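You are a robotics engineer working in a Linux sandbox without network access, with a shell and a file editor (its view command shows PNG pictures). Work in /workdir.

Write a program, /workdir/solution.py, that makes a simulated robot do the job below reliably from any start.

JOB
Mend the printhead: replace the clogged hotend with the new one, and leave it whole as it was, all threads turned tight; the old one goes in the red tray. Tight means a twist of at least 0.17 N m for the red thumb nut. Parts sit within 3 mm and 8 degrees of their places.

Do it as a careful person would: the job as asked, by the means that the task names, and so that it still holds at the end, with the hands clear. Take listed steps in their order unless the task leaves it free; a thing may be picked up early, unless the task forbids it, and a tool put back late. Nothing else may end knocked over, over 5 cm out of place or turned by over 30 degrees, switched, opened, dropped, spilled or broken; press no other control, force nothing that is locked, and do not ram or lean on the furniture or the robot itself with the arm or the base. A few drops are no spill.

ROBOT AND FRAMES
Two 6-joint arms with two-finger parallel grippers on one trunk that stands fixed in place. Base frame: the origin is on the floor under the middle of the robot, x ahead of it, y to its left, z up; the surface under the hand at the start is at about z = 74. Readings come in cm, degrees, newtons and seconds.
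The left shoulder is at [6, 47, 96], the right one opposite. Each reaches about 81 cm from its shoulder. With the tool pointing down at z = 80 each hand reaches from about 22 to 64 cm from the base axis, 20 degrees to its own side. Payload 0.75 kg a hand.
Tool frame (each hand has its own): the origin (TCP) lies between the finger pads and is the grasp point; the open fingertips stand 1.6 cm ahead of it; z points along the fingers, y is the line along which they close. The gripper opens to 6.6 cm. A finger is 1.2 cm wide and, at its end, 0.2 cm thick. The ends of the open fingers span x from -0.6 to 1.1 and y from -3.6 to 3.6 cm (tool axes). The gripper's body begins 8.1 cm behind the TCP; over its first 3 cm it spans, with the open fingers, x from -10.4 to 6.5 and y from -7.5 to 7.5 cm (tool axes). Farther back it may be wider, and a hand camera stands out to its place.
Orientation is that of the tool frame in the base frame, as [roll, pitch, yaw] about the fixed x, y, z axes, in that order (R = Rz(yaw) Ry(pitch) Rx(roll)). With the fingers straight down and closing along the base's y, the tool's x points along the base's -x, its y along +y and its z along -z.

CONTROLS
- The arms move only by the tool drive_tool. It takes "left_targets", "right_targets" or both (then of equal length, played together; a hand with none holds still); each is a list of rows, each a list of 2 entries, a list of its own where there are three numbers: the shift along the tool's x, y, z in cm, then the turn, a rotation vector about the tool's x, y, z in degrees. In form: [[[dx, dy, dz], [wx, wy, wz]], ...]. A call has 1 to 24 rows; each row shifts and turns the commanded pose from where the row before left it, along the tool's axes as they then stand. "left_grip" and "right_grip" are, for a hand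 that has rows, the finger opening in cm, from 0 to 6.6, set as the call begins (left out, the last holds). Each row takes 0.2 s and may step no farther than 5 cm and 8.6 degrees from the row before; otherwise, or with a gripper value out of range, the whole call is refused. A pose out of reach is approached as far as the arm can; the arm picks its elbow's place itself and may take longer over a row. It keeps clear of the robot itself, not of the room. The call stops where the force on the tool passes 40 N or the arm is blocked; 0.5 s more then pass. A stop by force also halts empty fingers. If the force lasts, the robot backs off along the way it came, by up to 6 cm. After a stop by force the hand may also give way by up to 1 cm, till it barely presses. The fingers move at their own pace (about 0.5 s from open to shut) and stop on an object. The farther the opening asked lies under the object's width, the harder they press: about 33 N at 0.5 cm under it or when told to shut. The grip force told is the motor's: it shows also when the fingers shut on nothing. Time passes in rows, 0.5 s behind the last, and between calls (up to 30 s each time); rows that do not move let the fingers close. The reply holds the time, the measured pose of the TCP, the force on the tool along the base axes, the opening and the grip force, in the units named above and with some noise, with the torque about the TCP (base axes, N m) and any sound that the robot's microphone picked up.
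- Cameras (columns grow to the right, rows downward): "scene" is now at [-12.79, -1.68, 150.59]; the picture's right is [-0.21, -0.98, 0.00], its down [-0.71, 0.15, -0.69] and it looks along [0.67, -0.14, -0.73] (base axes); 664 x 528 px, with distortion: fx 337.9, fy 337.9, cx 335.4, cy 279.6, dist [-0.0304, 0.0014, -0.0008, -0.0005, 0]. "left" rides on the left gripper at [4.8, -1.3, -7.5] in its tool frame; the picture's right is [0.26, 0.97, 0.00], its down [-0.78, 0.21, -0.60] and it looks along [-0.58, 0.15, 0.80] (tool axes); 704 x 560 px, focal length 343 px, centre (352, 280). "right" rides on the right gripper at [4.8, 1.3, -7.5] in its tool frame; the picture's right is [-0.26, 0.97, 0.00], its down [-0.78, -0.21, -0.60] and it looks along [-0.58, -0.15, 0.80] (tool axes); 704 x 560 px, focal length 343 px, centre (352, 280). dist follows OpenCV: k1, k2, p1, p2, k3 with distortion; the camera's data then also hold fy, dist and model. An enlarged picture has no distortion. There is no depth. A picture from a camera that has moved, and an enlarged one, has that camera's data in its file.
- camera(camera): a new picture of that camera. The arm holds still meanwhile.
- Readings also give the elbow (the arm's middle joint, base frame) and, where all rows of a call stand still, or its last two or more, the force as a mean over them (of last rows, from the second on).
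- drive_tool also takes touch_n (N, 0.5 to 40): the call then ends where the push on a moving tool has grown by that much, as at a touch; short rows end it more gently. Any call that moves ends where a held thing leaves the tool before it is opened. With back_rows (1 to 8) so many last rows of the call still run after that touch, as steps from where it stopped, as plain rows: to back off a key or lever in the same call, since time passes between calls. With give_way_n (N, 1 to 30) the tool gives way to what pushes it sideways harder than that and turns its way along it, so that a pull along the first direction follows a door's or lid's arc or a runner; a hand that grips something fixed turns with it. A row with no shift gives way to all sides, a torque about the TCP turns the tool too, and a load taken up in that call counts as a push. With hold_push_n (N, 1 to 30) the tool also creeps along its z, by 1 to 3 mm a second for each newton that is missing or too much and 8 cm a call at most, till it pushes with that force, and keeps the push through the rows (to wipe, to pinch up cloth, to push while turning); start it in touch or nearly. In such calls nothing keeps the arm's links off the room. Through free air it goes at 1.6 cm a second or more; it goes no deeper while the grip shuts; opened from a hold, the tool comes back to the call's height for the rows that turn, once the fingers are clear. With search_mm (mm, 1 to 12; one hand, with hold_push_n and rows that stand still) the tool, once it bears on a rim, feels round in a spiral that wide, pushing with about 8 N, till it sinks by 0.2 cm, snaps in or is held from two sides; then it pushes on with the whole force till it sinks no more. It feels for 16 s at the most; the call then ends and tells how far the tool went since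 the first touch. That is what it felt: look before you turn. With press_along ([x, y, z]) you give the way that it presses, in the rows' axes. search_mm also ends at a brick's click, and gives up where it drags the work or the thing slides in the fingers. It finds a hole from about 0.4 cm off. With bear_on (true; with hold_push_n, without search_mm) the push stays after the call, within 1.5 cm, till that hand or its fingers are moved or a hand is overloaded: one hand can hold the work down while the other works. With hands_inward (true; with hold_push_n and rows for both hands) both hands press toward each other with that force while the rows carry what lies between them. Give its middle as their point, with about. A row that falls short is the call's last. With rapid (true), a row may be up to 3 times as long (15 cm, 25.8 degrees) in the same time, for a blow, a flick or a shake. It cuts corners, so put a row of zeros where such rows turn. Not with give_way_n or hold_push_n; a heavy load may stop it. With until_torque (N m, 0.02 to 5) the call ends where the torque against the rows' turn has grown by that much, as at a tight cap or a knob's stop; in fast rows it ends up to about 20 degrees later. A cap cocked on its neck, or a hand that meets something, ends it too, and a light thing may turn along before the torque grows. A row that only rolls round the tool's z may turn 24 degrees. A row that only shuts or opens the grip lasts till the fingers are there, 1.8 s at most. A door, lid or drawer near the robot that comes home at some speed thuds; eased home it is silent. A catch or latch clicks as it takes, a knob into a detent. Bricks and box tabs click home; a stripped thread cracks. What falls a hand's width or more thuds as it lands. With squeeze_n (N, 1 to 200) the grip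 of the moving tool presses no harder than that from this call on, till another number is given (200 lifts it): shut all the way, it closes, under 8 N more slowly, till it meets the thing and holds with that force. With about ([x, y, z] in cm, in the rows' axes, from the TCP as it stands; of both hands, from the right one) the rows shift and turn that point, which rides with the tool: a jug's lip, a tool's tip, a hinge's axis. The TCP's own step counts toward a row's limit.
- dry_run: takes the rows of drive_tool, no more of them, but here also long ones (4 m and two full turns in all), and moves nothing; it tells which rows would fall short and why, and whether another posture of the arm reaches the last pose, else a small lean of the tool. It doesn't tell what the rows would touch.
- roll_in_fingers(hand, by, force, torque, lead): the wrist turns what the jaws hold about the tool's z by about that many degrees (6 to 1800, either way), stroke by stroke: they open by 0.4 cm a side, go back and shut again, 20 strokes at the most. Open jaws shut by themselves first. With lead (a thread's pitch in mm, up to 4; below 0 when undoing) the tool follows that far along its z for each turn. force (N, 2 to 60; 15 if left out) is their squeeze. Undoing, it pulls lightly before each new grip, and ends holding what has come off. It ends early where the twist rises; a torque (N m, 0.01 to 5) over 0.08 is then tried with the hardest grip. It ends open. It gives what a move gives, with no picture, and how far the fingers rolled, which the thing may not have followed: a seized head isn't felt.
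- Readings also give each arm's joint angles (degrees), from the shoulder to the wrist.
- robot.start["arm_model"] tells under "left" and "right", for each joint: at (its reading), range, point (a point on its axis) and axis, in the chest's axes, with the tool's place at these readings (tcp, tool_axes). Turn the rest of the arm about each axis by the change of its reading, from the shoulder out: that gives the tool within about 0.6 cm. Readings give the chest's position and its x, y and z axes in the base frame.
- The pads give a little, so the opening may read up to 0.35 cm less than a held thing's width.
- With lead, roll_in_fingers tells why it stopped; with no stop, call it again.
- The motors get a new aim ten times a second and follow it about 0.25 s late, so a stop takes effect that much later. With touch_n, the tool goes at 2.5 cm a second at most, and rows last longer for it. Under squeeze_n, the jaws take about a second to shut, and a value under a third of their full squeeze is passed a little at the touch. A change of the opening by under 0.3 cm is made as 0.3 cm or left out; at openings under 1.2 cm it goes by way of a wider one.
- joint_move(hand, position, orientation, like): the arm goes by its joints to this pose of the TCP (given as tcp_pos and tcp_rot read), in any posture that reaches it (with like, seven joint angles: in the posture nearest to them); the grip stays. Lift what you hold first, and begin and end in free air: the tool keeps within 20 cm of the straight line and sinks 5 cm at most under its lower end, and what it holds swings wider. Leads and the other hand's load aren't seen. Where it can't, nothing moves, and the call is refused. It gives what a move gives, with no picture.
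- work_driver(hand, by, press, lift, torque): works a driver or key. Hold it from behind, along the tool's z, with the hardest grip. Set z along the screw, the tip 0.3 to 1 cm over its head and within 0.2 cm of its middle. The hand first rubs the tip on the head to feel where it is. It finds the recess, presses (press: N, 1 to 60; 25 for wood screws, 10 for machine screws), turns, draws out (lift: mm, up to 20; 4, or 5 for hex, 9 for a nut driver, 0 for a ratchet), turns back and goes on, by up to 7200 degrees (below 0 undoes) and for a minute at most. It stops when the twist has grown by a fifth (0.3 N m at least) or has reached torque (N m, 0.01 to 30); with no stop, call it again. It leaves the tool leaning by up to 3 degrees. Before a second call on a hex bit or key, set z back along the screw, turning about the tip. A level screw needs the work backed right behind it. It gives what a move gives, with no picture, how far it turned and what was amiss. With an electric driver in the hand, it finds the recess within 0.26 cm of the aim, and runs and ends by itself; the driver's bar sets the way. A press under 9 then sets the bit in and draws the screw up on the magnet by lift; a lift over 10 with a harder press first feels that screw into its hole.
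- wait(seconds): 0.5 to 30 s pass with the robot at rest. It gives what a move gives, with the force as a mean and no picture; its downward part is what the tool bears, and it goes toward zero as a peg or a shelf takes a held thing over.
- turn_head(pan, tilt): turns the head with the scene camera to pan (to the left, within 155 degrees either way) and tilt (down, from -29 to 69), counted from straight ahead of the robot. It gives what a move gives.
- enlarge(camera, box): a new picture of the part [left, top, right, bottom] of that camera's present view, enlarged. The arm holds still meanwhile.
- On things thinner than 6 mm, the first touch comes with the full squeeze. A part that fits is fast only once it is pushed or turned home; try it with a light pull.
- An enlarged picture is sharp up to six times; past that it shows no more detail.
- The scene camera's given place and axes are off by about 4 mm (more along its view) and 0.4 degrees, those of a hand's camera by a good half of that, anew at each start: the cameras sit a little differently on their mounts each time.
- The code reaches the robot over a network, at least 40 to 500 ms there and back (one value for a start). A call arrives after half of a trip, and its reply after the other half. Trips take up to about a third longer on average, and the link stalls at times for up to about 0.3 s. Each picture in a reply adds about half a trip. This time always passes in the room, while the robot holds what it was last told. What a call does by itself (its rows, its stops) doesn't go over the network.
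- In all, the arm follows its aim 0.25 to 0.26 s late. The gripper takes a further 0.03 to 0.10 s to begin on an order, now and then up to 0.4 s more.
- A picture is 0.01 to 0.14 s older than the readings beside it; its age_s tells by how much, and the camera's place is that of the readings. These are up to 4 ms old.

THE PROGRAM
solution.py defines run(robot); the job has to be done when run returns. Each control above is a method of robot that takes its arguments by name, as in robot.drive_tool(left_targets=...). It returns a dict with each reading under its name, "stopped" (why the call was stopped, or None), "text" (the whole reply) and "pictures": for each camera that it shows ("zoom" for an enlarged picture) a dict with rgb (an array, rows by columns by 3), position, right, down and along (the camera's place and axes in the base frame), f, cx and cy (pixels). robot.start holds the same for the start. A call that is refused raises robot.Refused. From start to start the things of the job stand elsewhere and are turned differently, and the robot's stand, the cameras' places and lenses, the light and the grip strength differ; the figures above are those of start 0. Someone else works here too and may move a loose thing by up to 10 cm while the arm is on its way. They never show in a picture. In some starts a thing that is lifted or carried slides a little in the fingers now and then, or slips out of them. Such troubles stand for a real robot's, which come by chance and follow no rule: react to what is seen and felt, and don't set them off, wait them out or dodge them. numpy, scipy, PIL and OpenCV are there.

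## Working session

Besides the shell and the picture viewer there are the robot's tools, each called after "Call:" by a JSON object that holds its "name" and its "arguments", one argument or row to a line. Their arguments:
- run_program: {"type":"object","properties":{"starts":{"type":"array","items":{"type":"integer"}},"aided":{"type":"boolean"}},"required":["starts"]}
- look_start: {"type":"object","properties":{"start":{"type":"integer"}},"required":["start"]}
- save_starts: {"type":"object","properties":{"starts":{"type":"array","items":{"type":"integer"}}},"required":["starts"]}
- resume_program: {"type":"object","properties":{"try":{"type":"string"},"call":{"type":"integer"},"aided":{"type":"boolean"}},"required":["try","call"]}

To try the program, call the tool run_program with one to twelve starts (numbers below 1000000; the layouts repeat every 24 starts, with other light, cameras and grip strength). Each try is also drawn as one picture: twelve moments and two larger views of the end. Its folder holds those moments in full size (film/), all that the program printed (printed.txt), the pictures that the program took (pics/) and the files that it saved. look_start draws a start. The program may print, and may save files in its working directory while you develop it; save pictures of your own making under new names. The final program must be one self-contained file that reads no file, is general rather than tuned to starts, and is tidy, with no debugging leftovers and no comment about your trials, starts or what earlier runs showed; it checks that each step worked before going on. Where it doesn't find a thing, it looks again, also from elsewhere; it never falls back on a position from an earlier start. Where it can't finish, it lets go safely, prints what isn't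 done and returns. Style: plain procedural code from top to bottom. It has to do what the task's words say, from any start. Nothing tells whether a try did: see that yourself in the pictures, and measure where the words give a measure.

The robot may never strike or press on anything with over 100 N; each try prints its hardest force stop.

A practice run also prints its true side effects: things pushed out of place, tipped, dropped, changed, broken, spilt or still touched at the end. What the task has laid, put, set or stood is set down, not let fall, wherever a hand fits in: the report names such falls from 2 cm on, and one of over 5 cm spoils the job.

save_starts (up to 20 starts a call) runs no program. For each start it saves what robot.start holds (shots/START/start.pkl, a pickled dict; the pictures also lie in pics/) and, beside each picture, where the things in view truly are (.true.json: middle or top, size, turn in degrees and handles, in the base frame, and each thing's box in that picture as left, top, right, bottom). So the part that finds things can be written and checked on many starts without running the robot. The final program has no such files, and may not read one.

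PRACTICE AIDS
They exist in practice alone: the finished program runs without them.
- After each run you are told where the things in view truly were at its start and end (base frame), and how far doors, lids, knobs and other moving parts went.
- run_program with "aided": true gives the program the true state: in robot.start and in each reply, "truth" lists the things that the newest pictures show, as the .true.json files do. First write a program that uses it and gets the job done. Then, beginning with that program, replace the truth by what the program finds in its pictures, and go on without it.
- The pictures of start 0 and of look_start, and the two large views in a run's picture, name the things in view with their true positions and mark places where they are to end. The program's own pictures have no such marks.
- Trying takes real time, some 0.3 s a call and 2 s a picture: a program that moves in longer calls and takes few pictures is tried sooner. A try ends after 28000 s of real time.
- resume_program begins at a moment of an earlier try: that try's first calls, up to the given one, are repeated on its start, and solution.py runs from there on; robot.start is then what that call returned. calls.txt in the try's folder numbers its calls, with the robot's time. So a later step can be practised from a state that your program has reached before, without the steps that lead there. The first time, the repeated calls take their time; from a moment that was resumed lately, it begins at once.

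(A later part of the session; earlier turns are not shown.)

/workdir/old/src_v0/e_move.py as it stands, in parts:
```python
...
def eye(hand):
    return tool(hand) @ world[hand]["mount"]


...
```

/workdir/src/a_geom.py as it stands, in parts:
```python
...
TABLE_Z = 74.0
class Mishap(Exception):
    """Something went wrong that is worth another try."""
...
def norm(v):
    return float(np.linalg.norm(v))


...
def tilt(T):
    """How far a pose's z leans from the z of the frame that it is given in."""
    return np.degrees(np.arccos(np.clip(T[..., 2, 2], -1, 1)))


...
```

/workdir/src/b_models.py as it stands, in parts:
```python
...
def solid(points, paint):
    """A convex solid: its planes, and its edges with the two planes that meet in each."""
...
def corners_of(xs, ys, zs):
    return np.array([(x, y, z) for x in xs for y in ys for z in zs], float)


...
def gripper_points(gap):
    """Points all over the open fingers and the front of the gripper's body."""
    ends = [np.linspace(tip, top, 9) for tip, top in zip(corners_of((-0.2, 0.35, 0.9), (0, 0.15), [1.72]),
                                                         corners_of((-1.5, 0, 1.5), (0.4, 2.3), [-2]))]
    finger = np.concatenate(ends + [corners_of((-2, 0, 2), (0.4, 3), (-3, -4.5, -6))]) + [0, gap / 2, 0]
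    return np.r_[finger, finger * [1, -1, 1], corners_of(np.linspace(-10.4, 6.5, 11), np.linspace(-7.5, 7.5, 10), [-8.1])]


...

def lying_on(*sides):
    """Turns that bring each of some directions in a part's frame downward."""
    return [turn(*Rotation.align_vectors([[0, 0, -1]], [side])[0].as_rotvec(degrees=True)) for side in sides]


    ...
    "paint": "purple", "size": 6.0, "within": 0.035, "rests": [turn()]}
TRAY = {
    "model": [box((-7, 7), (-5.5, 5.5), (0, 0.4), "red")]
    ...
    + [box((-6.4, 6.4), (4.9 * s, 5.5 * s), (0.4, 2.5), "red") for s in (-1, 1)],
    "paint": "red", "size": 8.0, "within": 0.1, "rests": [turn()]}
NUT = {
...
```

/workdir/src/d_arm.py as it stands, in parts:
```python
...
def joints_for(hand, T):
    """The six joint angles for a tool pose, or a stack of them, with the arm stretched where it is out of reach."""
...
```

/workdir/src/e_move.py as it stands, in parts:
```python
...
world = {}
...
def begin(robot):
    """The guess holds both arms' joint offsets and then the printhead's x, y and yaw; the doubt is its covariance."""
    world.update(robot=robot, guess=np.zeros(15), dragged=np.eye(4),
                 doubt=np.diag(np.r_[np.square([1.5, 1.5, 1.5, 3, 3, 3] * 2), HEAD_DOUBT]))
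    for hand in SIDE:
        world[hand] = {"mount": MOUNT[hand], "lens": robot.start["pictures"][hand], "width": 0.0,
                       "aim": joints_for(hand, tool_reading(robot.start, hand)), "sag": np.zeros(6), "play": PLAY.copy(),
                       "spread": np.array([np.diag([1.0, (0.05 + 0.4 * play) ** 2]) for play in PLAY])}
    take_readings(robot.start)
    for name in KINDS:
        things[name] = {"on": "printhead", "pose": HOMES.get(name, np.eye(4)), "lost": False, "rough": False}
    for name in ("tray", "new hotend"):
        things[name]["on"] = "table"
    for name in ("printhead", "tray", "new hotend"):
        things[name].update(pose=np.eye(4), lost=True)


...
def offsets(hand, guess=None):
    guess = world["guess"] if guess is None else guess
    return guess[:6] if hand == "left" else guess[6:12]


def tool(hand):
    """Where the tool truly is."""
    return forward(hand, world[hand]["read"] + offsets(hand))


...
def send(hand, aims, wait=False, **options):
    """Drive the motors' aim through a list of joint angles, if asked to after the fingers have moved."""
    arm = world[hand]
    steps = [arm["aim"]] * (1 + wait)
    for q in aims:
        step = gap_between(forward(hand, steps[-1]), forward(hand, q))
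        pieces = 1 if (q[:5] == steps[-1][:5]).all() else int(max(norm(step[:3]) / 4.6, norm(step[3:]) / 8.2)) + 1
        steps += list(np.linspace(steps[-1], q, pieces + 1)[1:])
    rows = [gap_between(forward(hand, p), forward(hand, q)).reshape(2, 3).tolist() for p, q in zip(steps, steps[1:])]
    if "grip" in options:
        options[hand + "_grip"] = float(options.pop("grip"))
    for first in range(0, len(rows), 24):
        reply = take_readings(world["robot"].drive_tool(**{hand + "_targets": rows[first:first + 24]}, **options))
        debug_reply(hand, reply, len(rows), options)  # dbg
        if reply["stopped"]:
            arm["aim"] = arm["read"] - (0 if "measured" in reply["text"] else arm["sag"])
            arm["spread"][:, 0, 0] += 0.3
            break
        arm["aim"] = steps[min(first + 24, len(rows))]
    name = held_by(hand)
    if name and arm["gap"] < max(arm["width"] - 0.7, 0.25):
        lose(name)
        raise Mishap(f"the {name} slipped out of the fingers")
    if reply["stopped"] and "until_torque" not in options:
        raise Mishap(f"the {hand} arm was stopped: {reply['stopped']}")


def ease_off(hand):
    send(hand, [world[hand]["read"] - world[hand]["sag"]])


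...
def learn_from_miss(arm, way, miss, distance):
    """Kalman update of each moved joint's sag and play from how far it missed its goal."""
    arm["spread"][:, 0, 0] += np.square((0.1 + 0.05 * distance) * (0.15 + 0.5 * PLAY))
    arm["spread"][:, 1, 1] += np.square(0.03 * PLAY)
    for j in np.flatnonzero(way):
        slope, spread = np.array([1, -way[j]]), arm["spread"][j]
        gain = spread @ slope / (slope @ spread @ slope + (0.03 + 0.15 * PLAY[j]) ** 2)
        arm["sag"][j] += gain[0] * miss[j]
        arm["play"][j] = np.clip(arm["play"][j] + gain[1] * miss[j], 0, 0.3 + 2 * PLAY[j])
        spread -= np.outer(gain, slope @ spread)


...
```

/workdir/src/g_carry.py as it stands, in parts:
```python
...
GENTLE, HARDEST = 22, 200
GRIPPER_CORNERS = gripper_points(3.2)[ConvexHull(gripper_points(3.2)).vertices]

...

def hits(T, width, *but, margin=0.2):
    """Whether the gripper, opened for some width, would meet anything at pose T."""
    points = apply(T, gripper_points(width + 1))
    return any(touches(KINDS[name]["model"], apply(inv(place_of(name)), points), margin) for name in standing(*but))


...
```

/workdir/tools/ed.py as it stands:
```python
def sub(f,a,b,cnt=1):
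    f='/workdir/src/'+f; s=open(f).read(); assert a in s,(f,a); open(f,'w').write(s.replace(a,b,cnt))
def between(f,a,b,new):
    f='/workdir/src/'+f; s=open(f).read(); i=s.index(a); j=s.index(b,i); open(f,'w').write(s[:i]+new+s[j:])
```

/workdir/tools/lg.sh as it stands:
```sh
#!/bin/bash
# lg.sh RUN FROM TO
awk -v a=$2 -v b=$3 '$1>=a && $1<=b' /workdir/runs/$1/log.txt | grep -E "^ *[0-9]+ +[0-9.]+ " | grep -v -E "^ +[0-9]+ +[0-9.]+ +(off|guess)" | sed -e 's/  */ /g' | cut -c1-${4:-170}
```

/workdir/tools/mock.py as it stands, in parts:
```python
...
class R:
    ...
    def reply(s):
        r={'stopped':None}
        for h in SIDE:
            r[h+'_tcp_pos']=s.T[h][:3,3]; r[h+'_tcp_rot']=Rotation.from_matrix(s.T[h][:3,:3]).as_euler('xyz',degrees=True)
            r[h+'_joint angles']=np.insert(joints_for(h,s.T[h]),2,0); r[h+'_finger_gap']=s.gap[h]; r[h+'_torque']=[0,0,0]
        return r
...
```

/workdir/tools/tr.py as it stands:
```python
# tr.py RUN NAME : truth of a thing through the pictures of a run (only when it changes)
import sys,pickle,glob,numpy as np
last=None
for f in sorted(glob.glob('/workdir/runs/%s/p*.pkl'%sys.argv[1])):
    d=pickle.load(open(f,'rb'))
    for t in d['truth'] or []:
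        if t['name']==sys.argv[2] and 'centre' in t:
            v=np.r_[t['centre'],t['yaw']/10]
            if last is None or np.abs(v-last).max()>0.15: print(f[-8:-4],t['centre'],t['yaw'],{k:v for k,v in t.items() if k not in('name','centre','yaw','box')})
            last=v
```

```bash
cd /workdir && tools/lg.sh 025_start43 74 96 200 | grep -v " off \[" | head -50; python3 tools/tr.py 025_start43 "spares board" | cut -c1-150;  python3 tools/tr.py 025_start43 "red thumb nut" | cut -c1-150 | sed -n 1,400p | awk '$1>="p016" && $1<="p024"'; cat src/i_nuts.py
```

```text
 74 117.0 [p020]
 74 117.0 measure printhead printhead 0.84 innov [ 0.03 0.01 0.02 0.12 -0.09 -0.07] [44.17 9.54 74.02]
 74 117.0 measure first nut printhead 0.93 innov [ 0.02 0. 0.09 0. -0. 0. ] ('home', [0.0, 0.06, 0.56, 0.0, 0.0, 95.79])
 75 118.7 l 4 pos [45.82 12.59 83.01] spin -163 F [0.4, -0.6, 2.0] Tz 0.03 gap 3.23 0N 
 76 122.5 l 15 {'squeeze_n': 200, 'left_grip': 0.0} pos [45.84 12.53 83.07] spin 163 F [-2.2, 3.3, 8.1] Tz 0.00 gap 2.24 33N 
 77 123.8 l 4 pos [45.83 12.52 84. ] spin 163 F [1.2, -2.5, -4.3] Tz 0.00 gap 2.24 33N 
 77 123.8 pull 0.93
 78 123.8 [p021]
 78 123.8 clear of stud 1.49 0.98
 79 125.5 l 4 pos [45.75 12.54 85.47] spin 163 F [1.4, -0.1, -4.6] Tz -0.03 gap 2.24 33N 
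 79 125.5 == checkpoint off first nut cpu 6 
 80 126.3 l 1 pos [45.74 12.58 86.33] spin 163 F [2.5, -1.4, -4.3] Tz -0.04 gap 2.24 34N 
 81 129.2 l 12 pos [44.18 27.95 86.68] spin 88 F [7.1, -4.3, -1.6] Tz -0.01 gap 2.24 33N 
 82 130.6 l 4 pos [43.85 28.07 80.13] spin 88 F [0.8, -0.6, 3.1] Tz 0.05 gap 2.24 33N 
 83 130.6 [p022]
 83 130.6 measure first nut left 0.83 innov [-0.01 -0.03 -0. -0. 0. -0. ] [43.81 28.01 78.14]
 84 132.0 l 3 pos [43.87 28.08 78.42] spin 88 F [-2.9, 1.5, 4.7] Tz 0.09 gap 2.24 33N 
 85 133.3 l 4 pos [44.22 27.92 78.38] spin 88 F [-9.1, 3.9, 22.6] Tz 0.03 gap 2.24 33N 
 85 133.3 set down at [ 0.18 -0.12 1.27]
 85 133.3 MISHAP something lies under the first nut Traceback (most recent call last):
 86 134.7 l 4 pos [44.36 27.94 80.6 ] spin 88 F [-0.3, -0.8, -5.2] Tz -0.01 gap 2.24 32N 
 87 135.5 l 1 pos [44.43 27.89 82.29] spin 88 F [0.1, -0.3, -5.3] Tz 0.05 gap 2.24 34N 
 88 137.3 l 6 pos [41.62 40.29 82.27] spin 72 F [6.6, -1.4, -3.3] Tz 0.03 gap 2.24 33N 
 89 138.1 l 1 pos [41.4 40.61 79.96] spin 71 F [0.2, -0.9, 1.6] Tz -0.02 gap 2.24 32N 
 90 138.1 [p023]
 90 138.1 measure first nut left 0.81 innov [ 0.01 -0.01 0.04 -0. -0. -0. ] [41.35 40.56 78.02]
 91 139.5 l 3 pos [41.44 40.61 78.48] spin 71 F [0.5, 0.7, 2.8] Tz 0.01 gap 2.24 33N 
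 92 140.8 l 4 pos [41.64 40.56 77.66] spin 71 F [-0.7, 1.3, 14.3] Tz -0.04 gap 2.24 33N 
 93 142.2 l 4 pos [41.88 40.52 77.57] spin 71 F [-4.6, 2.2, 26.6] Tz -0.07 gap 2.24 33N 
 93 142.2 set down at [ 0.35 -0.04 0.5 ]
 94 143.2 l 1 {'left_grip': 3.25} pos [41.61 40.55 76.65] spin 72 F [0.9, 0.1, 2.8] Tz 0.06 gap 3.23 0N 
 95 144.8 l 5 pos [41.73 40.51 80.26] spin 72 F [0.0, 0.7, -5.3] Tz 0.05 gap 3.23 0N 
 96 144.8 [p024]
 96 144.8 measure first nut table 1.00 innov [-0.06 -0.05 0.29 -0. -0. -0. ] [41.82 40.4 75.94]
 96 144.8 == checkpoint step4 cpu 7 take off the first nut
p001 [44.1, 36.1, 75.1] -77.0 {'size': [30.0, 19.0, 2.2], 'tilt': 0, 'foot_top_z': [74.0, 76.2]}
p023 [44.4, 35.9, 75.1] -77.0 {'size': [30.0, 19.0, 2.2], 'tilt': 0, 'foot_top_z': [74.0, 76.2]}
p024 [44.6, 35.9, 75.1] -77.0 {'size': [30.0, 19.0, 2.2], 'tilt': 0, 'foot_top_z': [74.0, 76.2]}
p016 [46.7, 12.1, 80.8] -167.0 {'size': [2.4, 2.4, 2.3], 'tilt': 0, 'foot_top_z': [79.6, 81.9]}
p016 [46.0, 5.9, 80.6] -96.0 {'size': [2.4, 2.4, 2.3], 'tilt': 0, 'foot_top_z': [79.4, 81.7]}
p017 [46.7, 12.1, 80.9] 159.0 {'size': [2.4, 2.4, 2.3], 'tilt': 0, 'foot_top_z': [79.7, 82.0]}
p017 [46.0, 5.9, 80.6] -96.0 {'size': [2.4, 2.4, 2.3], 'tilt': 0, 'foot_top_z': [79.4, 81.7]}
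p018 [46.7, 12.1, 81.0] 125.0 {'size': [2.4, 2.4, 2.3], 'tilt': 0, 'foot_top_z': [79.8, 82.1]}
p018 [46.0, 5.9, 80.6] -96.0 {'size': [2.4, 2.4, 2.3], 'tilt': 0, 'foot_top_z': [79.4, 81.7]}
p019 [46.7, 12.1, 81.0] 91.0 {'size': [2.4, 2.4, 2.3], 'tilt': 0, 'foot_top_z': [79.9, 82.2]}
p019 [46.0, 5.9, 80.6] -96.0 {'size': [2.4, 2.4, 2.3], 'tilt': 0, 'foot_top_z': [79.4, 81.7]}
p020 [46.7, 12.1, 81.1] 56.0 {'size': [2.4, 2.4, 2.3], 'tilt': 0, 'foot_top_z': [80.0, 82.3]}
p020 [46.0, 5.9, 80.6] -96.0 {'size': [2.4, 2.4, 2.3], 'tilt': 0, 'foot_top_z': [79.4, 81.7]}
p021 [46.7, 12.1, 82.1] 22.0 {'size': [2.4, 2.4, 2.3], 'tilt': 0, 'foot_top_z': [80.9, 83.2]}
p021 [46.0, 5.9, 80.6] -96.0 {'size': [2.4, 2.4, 2.3], 'tilt': 0, 'foot_top_z': [79.4, 81.7]}
p022 [44.8, 27.6, 78.2] -39.0 {'size': [2.4, 2.4, 2.3], 'tilt': 0, 'foot_top_z': [77.0, 79.4]}
p022 [46.0, 5.9, 80.6] -96.0 {'size': [2.4, 2.4, 2.3], 'tilt': 0, 'foot_top_z': [79.4, 81.7]}
p023 [42.4, 40.1, 78.0] -39.0 {'size': [2.4, 2.4, 2.3], 'tilt': 1, 'foot_top_z': [76.8, 79.2]}
p023 [46.0, 5.9, 80.6] -96.0 {'size': [2.4, 2.4, 2.3], 'tilt': 0, 'foot_top_z': [79.4, 81.7]}
p024 [42.9, 40.0, 75.7] -39.0 {'size': [2.4, 2.4, 2.3], 'tilt': 0, 'foot_top_z': [74.6, 76.9]}
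p024 [46.0, 5.9, 80.6] -96.0 {'size': [2.4, 2.4, 2.3], 'tilt': 0, 'foot_top_z': [79.4, 81.7]}


# ---------------------------------------------------------------- the nuts

STROKE = 163
NUT_WIDTH = 2.25
NUT_HOLD = shift(z=1.82) @ STRAIGHT_DOWN
PER_STROKE = 2 * STROKE / 360 * THREAD_PITCH
TIGHT, TWIST_PER_DEGREE = 0.27, 0.011


def on_stud(hand, name, height, spin):
    """The tool's pose for a nut that stands at some height over its seat."""
    return with_spin(hand, head_pose() @ HOMES[name] @ shift(z=height) @ NUT_HOLD, spin)


def sits_on_stud(name):
    miss = miss_of(name)
    return norm(miss[:2]) < 0.3 and abs(miss[2]) < THREAD_LENGTH + 0.3 and norm(miss[3:]) < 8


def come_over_nut(name, way):
    """Bring a hand over a nut on its stud, wound up for a stroke that does it up (way 1) or undoes it (-1)."""
    hand = nearest_hand(place_of(name)[:3, 3])
    first = way * STROKE * SIDE[hand]
    use(hand)
    travel(hand, on_stud(hand, name, 4.5, world[hand]["read"][5]))
    spin_to(hand, first, grip=NUT_WIDTH + 1)
    see(hand, "printhead", name)
    if beyond_reach(head_pose()) > 1:
        raise Mishap("the printhead is out of reach")
    settle(hand, on_stud(hand, name, miss_of(name)[2] + 2, first), within=0.2)
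    world[hand]["width"] = NUT_WIDTH
    return hand


def wind_up(hand, name, spin):
    """Let go of a nut, roll the wrist back above it and bring the fingers round it anew; returns its height over its seat."""
    if abs(world[hand]["read"][5] - spin) > 5 or world[hand]["gap"] < NUT_WIDTH + 0.4:
        move(hand, shift(z=1.7) @ tool(hand), speed=1.0, wait=True, grip=NUT_WIDTH + 1)
        spin_to(hand, spin)
    see(hand, "printhead", name)
    if not sits_on_stud(name):
        raise Mishap(f"the {name} is not on its stud")
    settle(hand, on_stud(hand, name, miss_of(name)[2] + 1.6, spin), within=0.25, tries=4)
    settle(hand, on_stud(hand, name, miss_of(name)[2], spin), within=0.1, tries=4, speed=0.7)
    return miss_of(name)[2]


def clear_of_stud(hand, name):
    """Whether a picture shows a held nut above its thread; if it were still on, the printhead would hang from it."""
    pic = look(hand, body_of("printhead"), 0.9)
    T, share, _ = fit_thing(pic, "printhead", inv(eye(hand)) @ head_pose(), 1.0)
    height = (inv(world[hand]["mount"] @ T @ HOMES[name]) @ things[name]["pose"])[2, 3]
    log("clear of stud", height, share)  # dbg
    return share > 0.5 and height > THREAD_LENGTH + 0.25


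def comes_off(hand, name):
    """Pull lightly at a gripped nut; if it stays, it is left to its thread."""
    start = tool(hand)
    note(name, place_of(name), hand)
    for pull in (0.9, 1.5):
        move(hand, shift(z=pull) @ start, speed=0.4, free=False)
        risen = tool(hand)[2, 3] - start[2, 3]
        log("pull", risen)  # dbg
        if risen > 0.6 and clear_of_stud(hand, name):
            return True
        if risen < 0.12:
            break
    move(hand, shift(z=-0.1) @ start, speed=0.5, free=False)
    ease_off(hand)
    note(name, place_of(name), "printhead")
    return False


def unscrew(name):
    """Take a nut off its stud and stand it on the table."""
    bring_in_reach()
    make_sure_of(name)
    if not sits_on_stud(name):
        return lay_aside(name)
    hand = come_over_nut(name, -1)
    last, height = STROKE * SIDE[hand], 0.0
    for _ in range(12):
        height = max(height, wind_up(hand, name, -last) - 0.1) + PER_STROKE
        spin_to(hand, last, grip=0, squeeze_n=HARDEST)
        check_grip(hand, name)
        if height > THREAD_LENGTH - 0.03 and comes_off(hand, name):
            break
    else:
        raise Mishap(f"the {name} does not come off")
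    rise(hand, 1.5, speed=0.7)
    checkpoint("off " + name)  # dbg
    set_down(hand, name, *table_places(name))


def start_nut(name):
    """Set a nut on its stud and turn it till the thread has caught; returns the hand."""
    hand = fetch(name, home_places, most_lean=3)
    first = STROKE * SIDE[hand]

    def offset():
        return apply(things[name]["pose"], [0, 0, -1.15]) - apply(inv(NUT_HOLD), [0, 0, -1.15])

    def target():
        if norm(offset()[:2]) > 0.25 or abs(offset()[2]) > 0.5 or tilt(things[name]["pose"]) < 174:
            raise Mishap(f"the {name} has shifted in the fingers")
        return on_stud(hand, name, THREAD_LENGTH, first) @ shift(*-offset())

    travel(hand, on_stud(hand, name, 3.2, world[hand]["read"][5]))
    for _ in range(4):
        spin_to(hand, first)
        see(hand, "printhead", name)
        line_up(hand, name, target, 0.7)
        log("in hand", offset(), 180 - tilt(things[name]["pose"]))  # dbg
        checkpoint("over " + name)  # dbg
        move(hand, shift(z=-0.45) @ target(), speed=0.3, free=False)
        log("bears at", miss_of(name))  # dbg
        spin_to(hand, -first, until_torque=0.12)
        if not comes_off(hand, name):
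            return hand
    raise Mishap(f"the {name} does not catch its thread")


def turn_till_tight(hand, last, idle):
    """Turn a nut on in short steps up to the stroke's end, watching the twist; tells whether it came tight.

    idle gathers the twists felt so far, most of which show only the wrist's own friction.
    """
    twists, loaded = [TIGHT - 0.05], 0
    while abs(last - world[hand]["read"][5]) > 4:
        step = min(np.clip((TIGHT + 0.04 - twists[-1]) / TWIST_PER_DEGREE, 5, 23), abs(last - world[hand]["read"][5]))
        spin_to(hand, world[hand]["read"][5] + np.sign(last) * step)
        idle.append(world[hand]["twist"])
        twists.append(idle[-1] - np.clip(np.median(idle), 0, 0.1))
        loaded = loaded + 1 if twists[-1] > 0.13 else 0
        if twists[-1] > TIGHT or loaded > 3:
            log("twists", np.array(twists[-4:]))  # dbg
            return twists[-1] > TIGHT or np.mean(twists[-3:]) > 0.21
    return False


def screw_on(name):
    """Put a nut on its stud and turn it tight."""
    bring_in_reach()
    make_sure_of(name)
    if sits_on_stud(name):
        hand, height = come_over_nut(name, 1), miss_of(name)[2]
    else:
        hand, height = start_nut(name), THREAD_LENGTH - PER_STROKE
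    first, idle = STROKE * SIDE[hand], [0.0]
    for _ in range(12):
        height += 0.3 * (wind_up(hand, name, first) - height)
        log("height", height)  # dbg
        if height > PER_STROKE + 0.09:
            spin_to(hand, -first, grip=0, squeeze_n=HARDEST, until_torque=0.12)
            idle.append(world[hand]["twist"])
        else:
            grip(hand, 0, squeeze_n=HARDEST)
        check_grip(hand, name)
        if turn_till_tight(hand, -first, idle):
            break
        height -= PER_STROKE
    else:
        raise Mishap(f"the {name} does not come tight")
    release(hand)
    see(hand, "printhead", name)
    if min(height, miss_of(name)[2]) > 0.25:
        unscrew(name)
        raise Mishap(f"the {name} jammed before it was home")
```

```bash
cd /workdir && grep -h "in hand" runs/02[3-5]_*/log.txt | awk '{$1="";$2="";print}' | tr -d '[]' | awk '{printf "%s/%s/%s/%s  ", $3,$4,$5,$6} END {print ""}'; grep -n "shifted" runs/02[0-5]_*/log.txt | grep MISHAP | cut -c1-110; cat tools/creep.py; python3 tools/creep.py '025_*' | tail -30; python3 tools/creep.py '024_*' | tail -8
```

```text
0.01/-0.01/0.19/0.36  -0.05/0./0.17/0.20  -0.19/0.02/0.3/0.42  0.11/0./0.08/0.34  -0.06/0.01/-0.08/0.19  0.04/-0.01/0.11/0.08  0.07/-0.02/-0.06/0.04  0.18/-0.01/0.47/0.39  0.04/-0.02/0.46/0.33  -0.14/0.01/-0.35/0.03  -0.06/0.02/-0.09/0.11  -0.08/-0./0.24/0.10  0.07/-0.01/0.09/0.29  -0.12/-0.01/0.09/0.31  -0.09/-0.03/-0.2/0.33  0.11/-0./0.17/0.18  0.02/-0.03/-0.05/0.05  -0.21/0./-0.09/0.27  0.11/0.02/0.08/0.36  -0.1/-0.02/0.07/0.04  0.11/-0.01/-0.06/0.11  -0.08/-0.01/0.35/0.39  -0.08/-0.01/-0.02/0.14  0.2/-0./0.14/0.70  -0.02/0.02/0.22/0.29  -0.11/-0.03/0.13/0.35  0.17/-0.02/0.29/0.18  -0.03/-0.01/0.3/0.16  -0.03/-0.04/0.14/0.31  
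runs/023_start21/log.txt:659: 300  440.9 MISHAP the first nut has shifted in the fingers Traceback (most recen
runs/023_start28/log.txt:649: 278  468.4 MISHAP the first nut has shifted in the fingers Traceback (most recen
runs/024_start30/log.txt:679: 310  429.3 MISHAP the first nut has shifted in the fingers Traceback (most recen
runs/024_start30/log.txt:745: 335  460.3 MISHAP the first nut has shifted in the fingers Traceback (most recen
runs/024_start36/log.txt:707: 322  463.8 MISHAP the first nut has shifted in the fingers Traceback (most recen
runs/024_start36/log.txt:783: 352  500.7 MISHAP the first nut has shifted in the fingers Traceback (most recen
runs/025_start40/log.txt:617: 283  412.3 MISHAP the first nut has shifted in the fingers Traceback (most recen
runs/025_start40/log.txt:686: 310  444.9 MISHAP the first nut has shifted in the fingers Traceback (most recen
import re,sys,glob,numpy as np
np.set_printoptions(precision=2,suppress=True)
for g in sys.argv[1:]:
  for f in sorted(glob.glob('/workdir/runs/%s/log.txt'%g)):
    hist=[];out=[]
    for l in open(f):
        m=re.match(r' *(\d+) +[\d.]+ +([lr]) (\d+) (.*?)pos \[(.*?)\]',l)
        if not m: continue
        p=np.array(m.group(5).split(),float); h=m.group(2)
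        if "_grip': 0.0" in m.group(4) and m.group(3)=='1' and len(hist)>1:
            u=p[:2]-[6,47 if h=='l' else -47]; r=np.linalg.norm(u); u/=r
            out.append([r]+[v for q in (hist[-1],hist[-2]) for v in ((p-q)[:2]@u,(p-q)[:2]@[-u[1],u[0]],(p-q)[2])])
        hist.append(p)
    out=np.array(out); print(f.split('/')[-2],len(out),'median',np.median(out,0),'sd',out[:,1:4].std(0))
025_start37 3 median [53.04 -0.02 -0.05  0.01  0.09 -0.05  0.03] sd [0.06 0.04 0.  ]
025_start38 9 median [53.29  0.   -0.02  0.    0.02 -0.02 -0.03] sd [0.06 0.03 0.09]
025_start39 9 median [52.65  0.    0.    0.    0.02  0.    0.  ] sd [0.04 0.03 0.07]
025_start40 12 median [55.59  0.    0.02  0.   -0.04 -0.01 -0.03] sd [0.04 0.05 0.07]
025_start41 11 median [56.36  0.   -0.02 -0.02  0.   -0.01 -0.1 ] sd [0.04 0.05 0.05]
025_start42 10 median [53.27  0.01  0.01  0.01 -0.   -0.    0.01] sd [0.05 0.06 0.04]
025_start43 12 median [52.44 -0.02  0.    0.   -0.05  0.01 -0.04] sd [0.03 0.03 0.07]
025_start44 1 median [49.06  0.09  0.02  0.07 -0.05  0.05  0.  ] sd [0. 0. 0.]
024_start30 14 median [54.81  0.   -0.    0.01 -0.08 -0.02 -0.13] sd [0.09 0.05 0.12]
024_start31 11 median [50.03 -0.03 -0.   -0.11 -0.12 -0.04 -1.81] sd [0.04 0.04 0.1 ]
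024_start33 13 median [54.76 -0.04 -0.01 -0.07 -0.1  -0.05 -2.05] sd [0.04 0.06 0.07]
024_start35 9 median [48.88 -0.01  0.02  0.    0.02 -0.02 -0.04] sd [0.05 0.07 0.08]
024_start36 14 median [54.28  0.01 -0.    0.    0.02 -0.06 -0.18] sd [0.07 0.03 0.08]
```

```bash
cd /workdir && for x in "025_start40 268 312" "024_start30 296 336"; do set -- $x; echo == $1; tools/lg.sh $1 $2 $3 175 | grep "measure first\|MISHAP\|hold\|grip': 0\|set down"; done
```

```text
== 025_start40
 268 396.5 measure first nut table 0.97 innov [ 0.11 0.25 0.1 0. 0. -0. ] [51.57 13.09 75.32]
 270 398.1 measure first nut table 1.00 innov [-0.05 0.02 -0.02 0. 0. -0. ] [51.52 13.11 75.3 ]
 276 404.4 l 1 {'squeeze_n': 22, 'left_grip': 0.0} pos [51.32 13.22 76.87] spin 6 F [0.7, -0.3, 0.2] Tz -0.02 gap 2.20 19N 
 279 407.0 measure first nut left 0.85 innov [ 0.12 -0.08 -0.31 -0. -0. -0. ] [51.72 12.95 78.43]
 283 412.3 measure first nut left 0.94 innov [-0.04 0.03 -0.1 0. 0. -0. ] ('home', [-0.13, -0.26, 3.41, 0.94, 0.32, -146.97])
 283 412.3 MISHAP the first nut has shifted in the fingers Traceback (most recent call last):
 287 418.7 measure first nut left 0.83 innov [-0.06 0.03 -0.12 0. 0. -0. ] [51.57 12.83 78.3 ]
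 290 422.8 set down at [0.01 0. 0. ]
 293 426.0 measure first nut table 0.98 innov [-0.15 -0.12 0.16 -0. 0. -0. ] [51.35 12.89 75.31]
 293 426.0 hold first nut left 2.25 0.01 lean 0.00 0.00 [41.11 10.86 80.55] tilt 0.00 0.00
 296 430.0 measure first nut table 0.93 innov [-0.01 0.1 -0.08 -0. 0. -0. ] [51.35 12.99 75.23]
 298 431.6 measure first nut table 1.00 innov [ 0.02 0.02 0.01 -0. 0. 0. ] [51.37 13.01 75.24]
 303 437.1 l 1 {'squeeze_n': 22, 'left_grip': 0.0} pos [51.22 12.96 76.9 ] spin 6 F [10.0, -6.9, 0.4] Tz -0.04 gap 2.20 19N 
 306 439.6 measure first nut left 0.82 innov [ 0.01 -0.1 -0.27 0. -0. 0. ] [51.35 12.92 78.16]
 310 444.9 measure first nut left 0.89 innov [-0.08 0.03 -0.4 -0. 0. 0. ] ('home', [-0.27, -0.17, 2.9, 0.83, 0.48, -145.77])
 310 444.9 MISHAP the first nut has shifted in the fingers Traceback (most recent call last):
== 024_start30
 298 416.3 measure first nut table 0.97 innov [-0.03 0.27 0.11 0. 0. 0. ] [54.01 15.6 75.38]
 300 417.4 measure first nut table 1.00 innov [-0. 0.06 -0. 0. 0. -0. ] [54.01 15.65 75.38]
 303 421.2 l 1 {'squeeze_n': 22, 'left_grip': 0.0} pos [53.8 15.59 77.12] spin 4 F [-7.1, 5.4, 3.3] Tz -0.02 gap 2.22 19N 
 306 424.0 measure first nut left 0.84 innov [ 0.01 -0.2 -0.28 -0. -0. 0. ] [53.86 15.54 77.96]
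 310 429.3 measure first nut left 0.87 innov [-0.02 0.01 0.02 0. -0. -0. ] ('home', [-0.02, -0.26, 3.26, 0.23, -0.3, -103.28])
 310 429.3 MISHAP the first nut has shifted in the fingers Traceback (most recent call last):
 314 436.0 measure first nut left 0.84 innov [ 0. 0.01 0.02 0. -0. -0. ] [53.98 15.78 78.5 ]
 317 440.2 set down at [ 0.04 -0.08 -0.02]
 320 442.8 measure first nut table 1.00 innov [-0.08 -0.12 0.28 -0. 0. 0. ] [53.96 15.3 75.41]
 320 442.8 hold first nut left 2.25 0.37 lean 0.00 0.00 [44.41 9.83 80.55] tilt 0.00 0.00
 323 447.0 measure first nut table 0.93 innov [-0.05 0.09 -0.02 -0. 0. -0. ] [53.91 15.38 75.39]
 325 448.4 measure first nut table 1.00 innov [-0.02 0.06 -0.07 -0. 0. -0. ] [53.89 15.45 75.32]
 328 452.4 l 1 {'squeeze_n': 22, 'left_grip': 0.0} pos [53.67 15.48 76.91] spin 4 F [0.3, -1.0, 3.0] Tz 0.03 gap 2.18 20N 
 331 455.1 measure first nut left 0.89 innov [ 0.15 -0.18 -0.29 0. -0. 0. ] [53.99 15.4 77.88]
 335 460.3 measure first nut left 0.92 innov [ 0.12 -0.08 0.02 -0. 0. -0. ] ('home', [-0.47, -0.58, 3.59, 0.23, 0.32, -103.37])
 335 460.3 MISHAP the first nut has shifted in the fingers Traceback (most recent call last):
```

```bash
cd /workdir && tools/lg.sh 025_start40 270 277 200; grep -A1 -E "^ (27[1-5]|299|30[0-2]) " runs/025_start40/log.txt | grep "off \[" | cut -c1-170;  tools/lg.sh 025_start40 299 304 200
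```

```text
 270 398.1 [p063]
 270 398.1 measure first nut table 1.00 innov [-0.05 0.02 -0.02 0. 0. -0. ] [51.52 13.11 75.3 ]
 271 399.2 l 1 pos [51.39 13.15 79.33] spin 5 F [-9.3, 6.3, 2.4] Tz 0.00 gap 3.21 0N 
 272 400.8 l 5 pos [51.25 13.34 77.04] spin 6 F [-7.6, 6.7, 2.1] Tz 0.01 gap 3.21 0N 
 273 401.7 l 1 pos [51.81 12.92 77.42] spin 6 F [-9.0, 6.7, 1.6] Tz -0.02 gap 3.21 0N 
 274 402.4 l 1 pos [51.41 13.16 76.89] spin 6 F [3.1, -2.0, 1.4] Tz 0.05 gap 3.21 0N 
 275 403.2 l 1 pos [51.31 13.22 76.87] spin 6 F [2.5, -1.7, -1.8] Tz 0.01 gap 3.21 0N 
 276 404.4 l 1 {'squeeze_n': 22, 'left_grip': 0.0} pos [51.32 13.22 76.87] spin 6 F [0.7, -0.3, 0.2] Tz -0.02 gap 2.20 19N 
 277 405.6 l 3 pos [51.34 13.19 78.03] spin 6 F [2.2, -1.0, -4.3] Tz -0.03 gap 2.20 19N 
 271  399.2      off [ 0.13 -0.03 -0.01  0.1   0.42  0.14]  play [0.12 0.87 0.44 0.19 0.19 0.25] sag [ 0.04  1.57 -1.42  0.07  0.77  0.09]
 272  400.8      off [ 0.36  0.06  0.08 -0.17  0.7   0.12]  play [0.12 0.87 0.44 0.19 0.2  0.27] sag [ 0.04  1.58 -1.42  0.17  0.97 -0.02]
 273  401.7      off [-0.34 -0.03 -0.3   0.09 -0.83 -0.35]  play [0.12 0.87 0.42 0.18 0.21 0.27] sag [ 0.04  1.47 -1.05  0.12  1.15 -0.02]
 274  402.4      off [ 0.13 -0.01  0.23  0.18 -0.03 -0.04]  play [0.12 0.88 0.39 0.18 0.2  0.27] sag [ 0.04  1.41 -1.19  0.12  0.98 -0.02]
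 299  432.6      off [-0.17  0.03 -0.3   0.09 -0.5   0.3 ]  play [0.11 1.   0.27 0.16 0.22 0.25] sag [ 0.03  1.57 -1.61  0.24  1.13  0.05]
 300  434.2      off [-0.02 -0.11 -0.   -0.12 -0.16 -0.28]  play [0.12 1.01 0.27 0.16 0.21 0.28] sag [-0.    1.43 -1.64  0.26  1.04 -0.2 ]
 301  435.0      off [ 0.02 -0.11  0.02 -0.18 -0.01  0.08]  play [0.11 1.02 0.27 0.16 0.21 0.26] sag [ 0.09  1.41 -1.58  0.26  0.93  0.08]
 299 432.6 l 1 pos [51.53 12.94 79.56] spin 6 F [0.7, 0.0, 2.7] Tz 0.00 gap 3.22 0N 
 300 434.2 l 5 pos [51.33 12.9 77.06] spin 6 F [1.5, 0.1, 2.5] Tz -0.02 gap 3.22 0N 
 301 435.0 l 1 pos [51.3 12.92 77.04] spin 6 F [-5.8, 4.0, 2.4] Tz -0.01 gap 3.22 0N 
 302 435.9 l 1 pos [51.23 12.98 77.03] spin 6 F [6.4, -4.5, -2.1] Tz -0.03 gap 3.22 0N 
 303 437.1 l 1 {'squeeze_n': 22, 'left_grip': 0.0} pos [51.22 12.96 76.9 ] spin 6 F [10.0, -6.9, 0.4] Tz -0.04 gap 2.20 19N 
 304 438.3 l 3 pos [51.22 12.94 78.03] spin 6 F [3.5, -3.6, -5.0] Tz -0.02 gap 2.20 19N 
```

```bash
cd /workdir && cat tools/ed.py && cat > /tmp/e.py <<'EOF'
exec(open('/workdir/tools/ed.py').read())
# tray
sub('b_models.py','''def lying_on(*sides):''','''def tray_ring(inset, z):
    """The tray's outline with its rounded corners, at some height and drawn in by some amount."""
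    return np.array([(6.1 * x + (0.88 - inset) * np.cos(t), 4.6 * y + (0.88 - inset) * np.sin(t), z)
                     for k, (x, y) in enumerate(((1, 1), (-1, 1), (-1, -1), (1, -1))) for t in np.radians([0, 45, 90]) + k * np.pi / 2])


def lying_on(*sides):''')
between('b_models.py','TRAY = {','''    "paint": "red", "size": 8.0''','''TRAY_WALL = np.stack([tray_ring(0, 2.4), tray_ring(0.5, 2.4), tray_ring(0.25, 0), tray_ring(0.6, 0)], axis=1)
TRAY = {
    "model": [solid(np.r_[tray_ring(0.4, 0), tray_ring(0.4, 0.4)], "red")]
    + [solid(np.r_[TRAY_WALL[k - 1], TRAY_WALL[k]], "red") for k in range(len(TRAY_WALL))],
''')
# send
sub('e_move.py','''        if reply["stopped"]:
            arm["aim"]''','''        stopped = reply["stopped"] or ("out of reach" if "out of reach" in reply["text"] else None)
        if stopped:
            arm["aim"]''')
sub('e_move.py','''    if reply["stopped"] and "until_torque" not in options:
        raise Mishap(f"the {hand} arm was stopped: {reply['stopped']}")''','''    if stopped and "until_torque" not in options:
        world["blocked"].append(tool(hand))
        raise Mishap(f"the {hand} arm was stopped: {stopped}")''')
sub('e_move.py','''        ease_off(hand)
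        raise Mishap(f"the {hand} hand met something")''','''        world["blocked"].append(tool(hand))
        ease_off(hand)
        arm["aim"] = arm["read"] - arm["sag"]
        raise Mishap(f"the {hand} hand met something")''')
sub('e_move.py','''arm["sag"][j] += gain[0] * miss[j]''','''arm["sag"][j] = np.clip(arm["sag"][j] + gain[0] * miss[j], -3, 3)''')
sub('e_move.py','''dragged=np.eye(4),''','''dragged=np.eye(4), blocked=[],''')
# strain
between('g_carry.py','GRIPPER_CORNERS =','def hits(','''GRIPPER_CORNERS = np.r_[gripper_points(3.2)[ConvexHull(gripper_points(3.2)).vertices],
                        corners_of((-10.4, 6.5), (-7.5, 7.5), [-12])]
TRUNK_FRONT, TRUNK_TOP = 20.0, 84.5


def strain(hand, poses, most_lean=58, slack=0):
    """How awkward each of some tool poses is; infinite where the arm cannot work so."""
    lean = 180 - tilt(poses)
    costs = np.where(lean < most_lean + 3 * slack, (lean / 12) ** 2, np.inf)
    able = np.flatnonzero(np.isfinite(costs))
    if len(able):
        poses = poses[able]
        x, z = (poses[:, k, :3] @ GRIPPER_CORNERS.T + poses[:, k, 3:] for k in (0, 2))
        lowest = z.min(1) - TABLE_Z
        _, shoulder, elbow, roll, pitch, spin = (joints_for(hand, poses) - offsets(hand)).T
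        fine = ((lowest > -0.12 - 0.1 * slack) & ~((x < TRUNK_FRONT - 0.3 * slack) & (z < TRUNK_TOP)).any(1)
                & (shoulder < 66 + slack) & (elbow > 42 - 2 * slack) & (elbow < 150) & (abs(roll) < 100)
                & (abs(pitch - 68) < 52 + slack) & (abs(spin) < 168 + 2 * slack))
        costs[able] += np.where(fine, (lowest < 0.1) + np.maximum(52 - elbow, 0) / 10 + (spin / 150) ** 2, np.inf)
        for T in world["blocked"]:
            alike = (poses[:, :3, :3] * T[:3, :3]).sum((1, 2)) > 2.9
            costs[able] += 4 * (alike & (np.linalg.norm(poses[:, :3, 3] - T[:3, 3], axis=1) < 8))
    return costs


''')
EOF
python3 /tmp/e.py && sed -n '/^TRAY_WALL/,/^NUT/p' src/b_models.py; cat tools/mock.py | head -70; cat tools/mock2.py | head -50
```

```text
def sub(f,a,b,cnt=1):
    f='/workdir/src/'+f; s=open(f).read(); assert a in s,(f,a); open(f,'w').write(s.replace(a,b,cnt))
def between(f,a,b,new):
    f='/workdir/src/'+f; s=open(f).read(); i=s.index(a); j=s.index(b,i); open(f,'w').write(s[:i]+new+s[j:])
TRAY_WALL = np.stack([tray_ring(0, 2.4), tray_ring(0.5, 2.4), tray_ring(0.25, 0), tray_ring(0.6, 0)], axis=1)
TRAY = {
    "model": [solid(np.r_[tray_ring(0.4, 0), tray_ring(0.4, 0.4)], "red")]
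    + [solid(np.r_[TRAY_WALL[k - 1], TRAY_WALL[k]], "red") for k in range(len(TRAY_WALL))],
    "paint": "red", "size": 8.0, "within": 0.1, "rests": [turn()]}
NUT = {
# kinematic dry run of the planner on the layouts (no vision, no physics)
exec(open('/workdir/tools/vis.py').read())
import time,os
V=os.environ.get('V')
_log=log
def log(*a):
    if a[0] in ('drag','short','refused') or (V and a[0]=='hold') or V=='2': _log('   ',*a)
    if a[0]=='hold': HOLDS.append('%s:%s%.0f/%.0f'%(a[1][:3],a[2][0],a[6],a[7]))
def debug_reply(*a): pass
def debug_move(*a): pass
def checkpoint(*a): pass
def debug_begin(r): return r,0
HOLDS=[]
class R:
    class Refused(Exception): pass
    def __init__(s):
        s.T={h:shift(30,15*SIDE[h],104)@STRAIGHT_DOWN for h in SIDE}; s.gap={h:6.6 for h in SIDE}; s.t=0; s.n=0
        s.start=dict(s.reply(),pictures={h:{} for h in SIDE})
    def reply(s):
        r={'stopped':None}
        for h in SIDE:
            r[h+'_tcp_pos']=s.T[h][:3,3]; r[h+'_tcp_rot']=Rotation.from_matrix(s.T[h][:3,:3]).as_euler('xyz',degrees=True)
            r[h+'_joint angles']=np.insert(joints_for(h,s.T[h]),2,0); r[h+'_finger_gap']=s.gap[h]; r[h+'_torque']=[0,0,0]
        return r
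    def drive_tool(s,**k):
        s.n+=1
        for h in SIDE:
            if h+'_targets' in k:
                rows=k[h+'_targets']; s.t+=0.7+0.2*len(rows)
                for a,w in rows:
                    if norm(a)>5 or (norm(w)>8.6 and (norm(w)>24 or norm(w[:2])>1e-3 or norm(a)>1e-3)): log('refused',a,w); raise s.Refused('row')
                    s.T[h]=nudge(s.T[h],np.r_[a,w]); q=joints_for(h,s.T[h])
                    if norm(gap_between(forward(h,q),s.T[h])[:3])>0.05 or q[1]>70 or abs(q[3])>175 or not -105<q[4]<126 or abs(q[5])>175: log('short',h,q,s.T[h][:3,3])
                if h+'_grip' in k: s.gap[h]=k[h+'_grip'] or world[h]['width']
        return s.reply()
def check_grip(*a): pass
def see(hand,*names):
    for n in names:
        things[n]['rough']=False
        if n in HOMES and norm(miss_of(n)[:2])<0.3 and -1<miss_of(n)[2]<0: note(n,shift(z=-miss_of(n)[2])@place_of(n),things[n]['on'])
        if n in HOMES and things[n]['on']=='table' and body_of(n)[:,2].min()<74.1: note(n,shift(z=0.45)@place_of(n),'table')
def look(*a): return None
def measure(*a): return True
def calibrate_mount(h): return True
def comes_off(hand,name):
    note(name,place_of(name),hand if DIR[0] else 'printhead'); return DIR[0]
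def turn_till_tight(*a): return True
DIR=[True]
_start=start_nut
def start_nut(name):
    DIR[0]=False; h=_start(name); note(name,head_pose()@HOMES[name],'printhead'); return h
def survey():
    for h in SIDE: park(h)
    tr={t['name']:t for t in truth_of(S) if 'centre' in t}
    world['guess'][12:]=*tr['printhead']['centre'][:2],tr['printhead']['yaw']; things['printhead']['lost']=False
    note('tray',shift(*tr['red tray']['centre'][:2],74)@turn(z=tr['red tray']['yaw']),'table')
    note('new hotend',shift(*tr['new hotend']['centre'])@turn(z=tr['new hotend']['yaw']),'table')
    f=glob.glob('/workdir/runs/013_start%d/p002.pkl'%S)
    if f: map_table(load(f[0],False)[1])
    else:
        c=np.zeros(GRID.shape[:2],np.uint8); b=tr['spares board']
        cv2.fillConvexPoly(c,cv2.convexHull(cells_of(apply(shift(*b['centre'])@turn(z=b['yaw']),corners_of((-b['size'][0]/2,b['size'][0]/2),(-b['size'][1]/2,b['size'][1]/2),[0])))[:,::-1].copy()),1)
        c[GRID[...,0]<head_pose()[0,3]-18]=1; c[GRID[...,0]<24]=1
        world['clutter']=c>0; world['edge']=max(24,head_pose()[0,3]-18)
STEPS[0]=(STEPS[0][0],survey); STEPS.pop()
PLAY=PLAY*0
def learn_from_miss(*a): pass
for S in [int(a) for a in sys.argv[1:]] or range(24):
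    t0=time.time(); DIR[0]=True; r=R(); print('layout',S,end=' '); run(r); print('   sim %.0f s, %d calls, cpu %.1f'%(r.t,r.n,time.time()-t0), 'left over',world['dragged'][:2,3],*HOLDS); HOLDS.clear()
# planner test: parts lying any way up anywhere
src=open('/workdir/tools/mock.py').read(); exec(src[:src.index('for S in [int(a)')])
import io,contextlib,copy
rng=np.random.default_rng(int(os.environ.get('SEED',0)))
def debug_begin(r): return r,0
_l=log
def log(*a):
    if a[0]=='hold': HOLDS.append('%s%.1f:%.0f/%.0f t%.0f'%(a[2][0],a[3],a[6],a[7],a[11]))
    if a[0] in('short','refused'): HOLDS.append(a[0])
    if a[0]=='MISHAP': HOLDS.append('!'+str(a[1]))
for name,upto in (('cover',8),('new hotend',7),('old hotend',6),('first nut',9)):
  if len(sys.argv)>1 and name not in sys.argv[1:]: continue
  for k,rest in enumerate(KINDS[name]['rests']):
    for rep in range(3):
        S=int(rng.integers(24)); DIR[0]=True; r=R(); begin(r)
        with contextlib.redirect_stdout(io.StringIO()):
            for _,step,*a in STEPS[:upto]: persist(step,*a)
        HOLDS.clear(); free=room(name)
        while True:
            xy=head_pose()[:2,3]+rng.uniform(-1,1,2)*[16,25]
            c=cells_of(xy)
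            if 0<c[0]<free.shape[0] and free[c[0],c[1]]>KINDS[name]['size'] and xy[0]>world['edge']+2: break
        note(name,resting(name,turn(z=rng.uniform(0,360))@rest,*xy),'table'); t0=time.time()
        try:
            with contextlib.redirect_stdout(io.StringIO()):
                def find(n): things[n]['lost']=False
                persist(*STEPS[upto][1:])
            res='ok'
        except GiveUp as e: res='FAIL'
        print(name,k,'L%d'%S,xy.round(0),'r%.0f'%min(norm(xy-s[:2]) for s in SHOULDER.values()),res,'%.0fs'%(time.time()-t0),*HOLDS[:7],flush=True)
```

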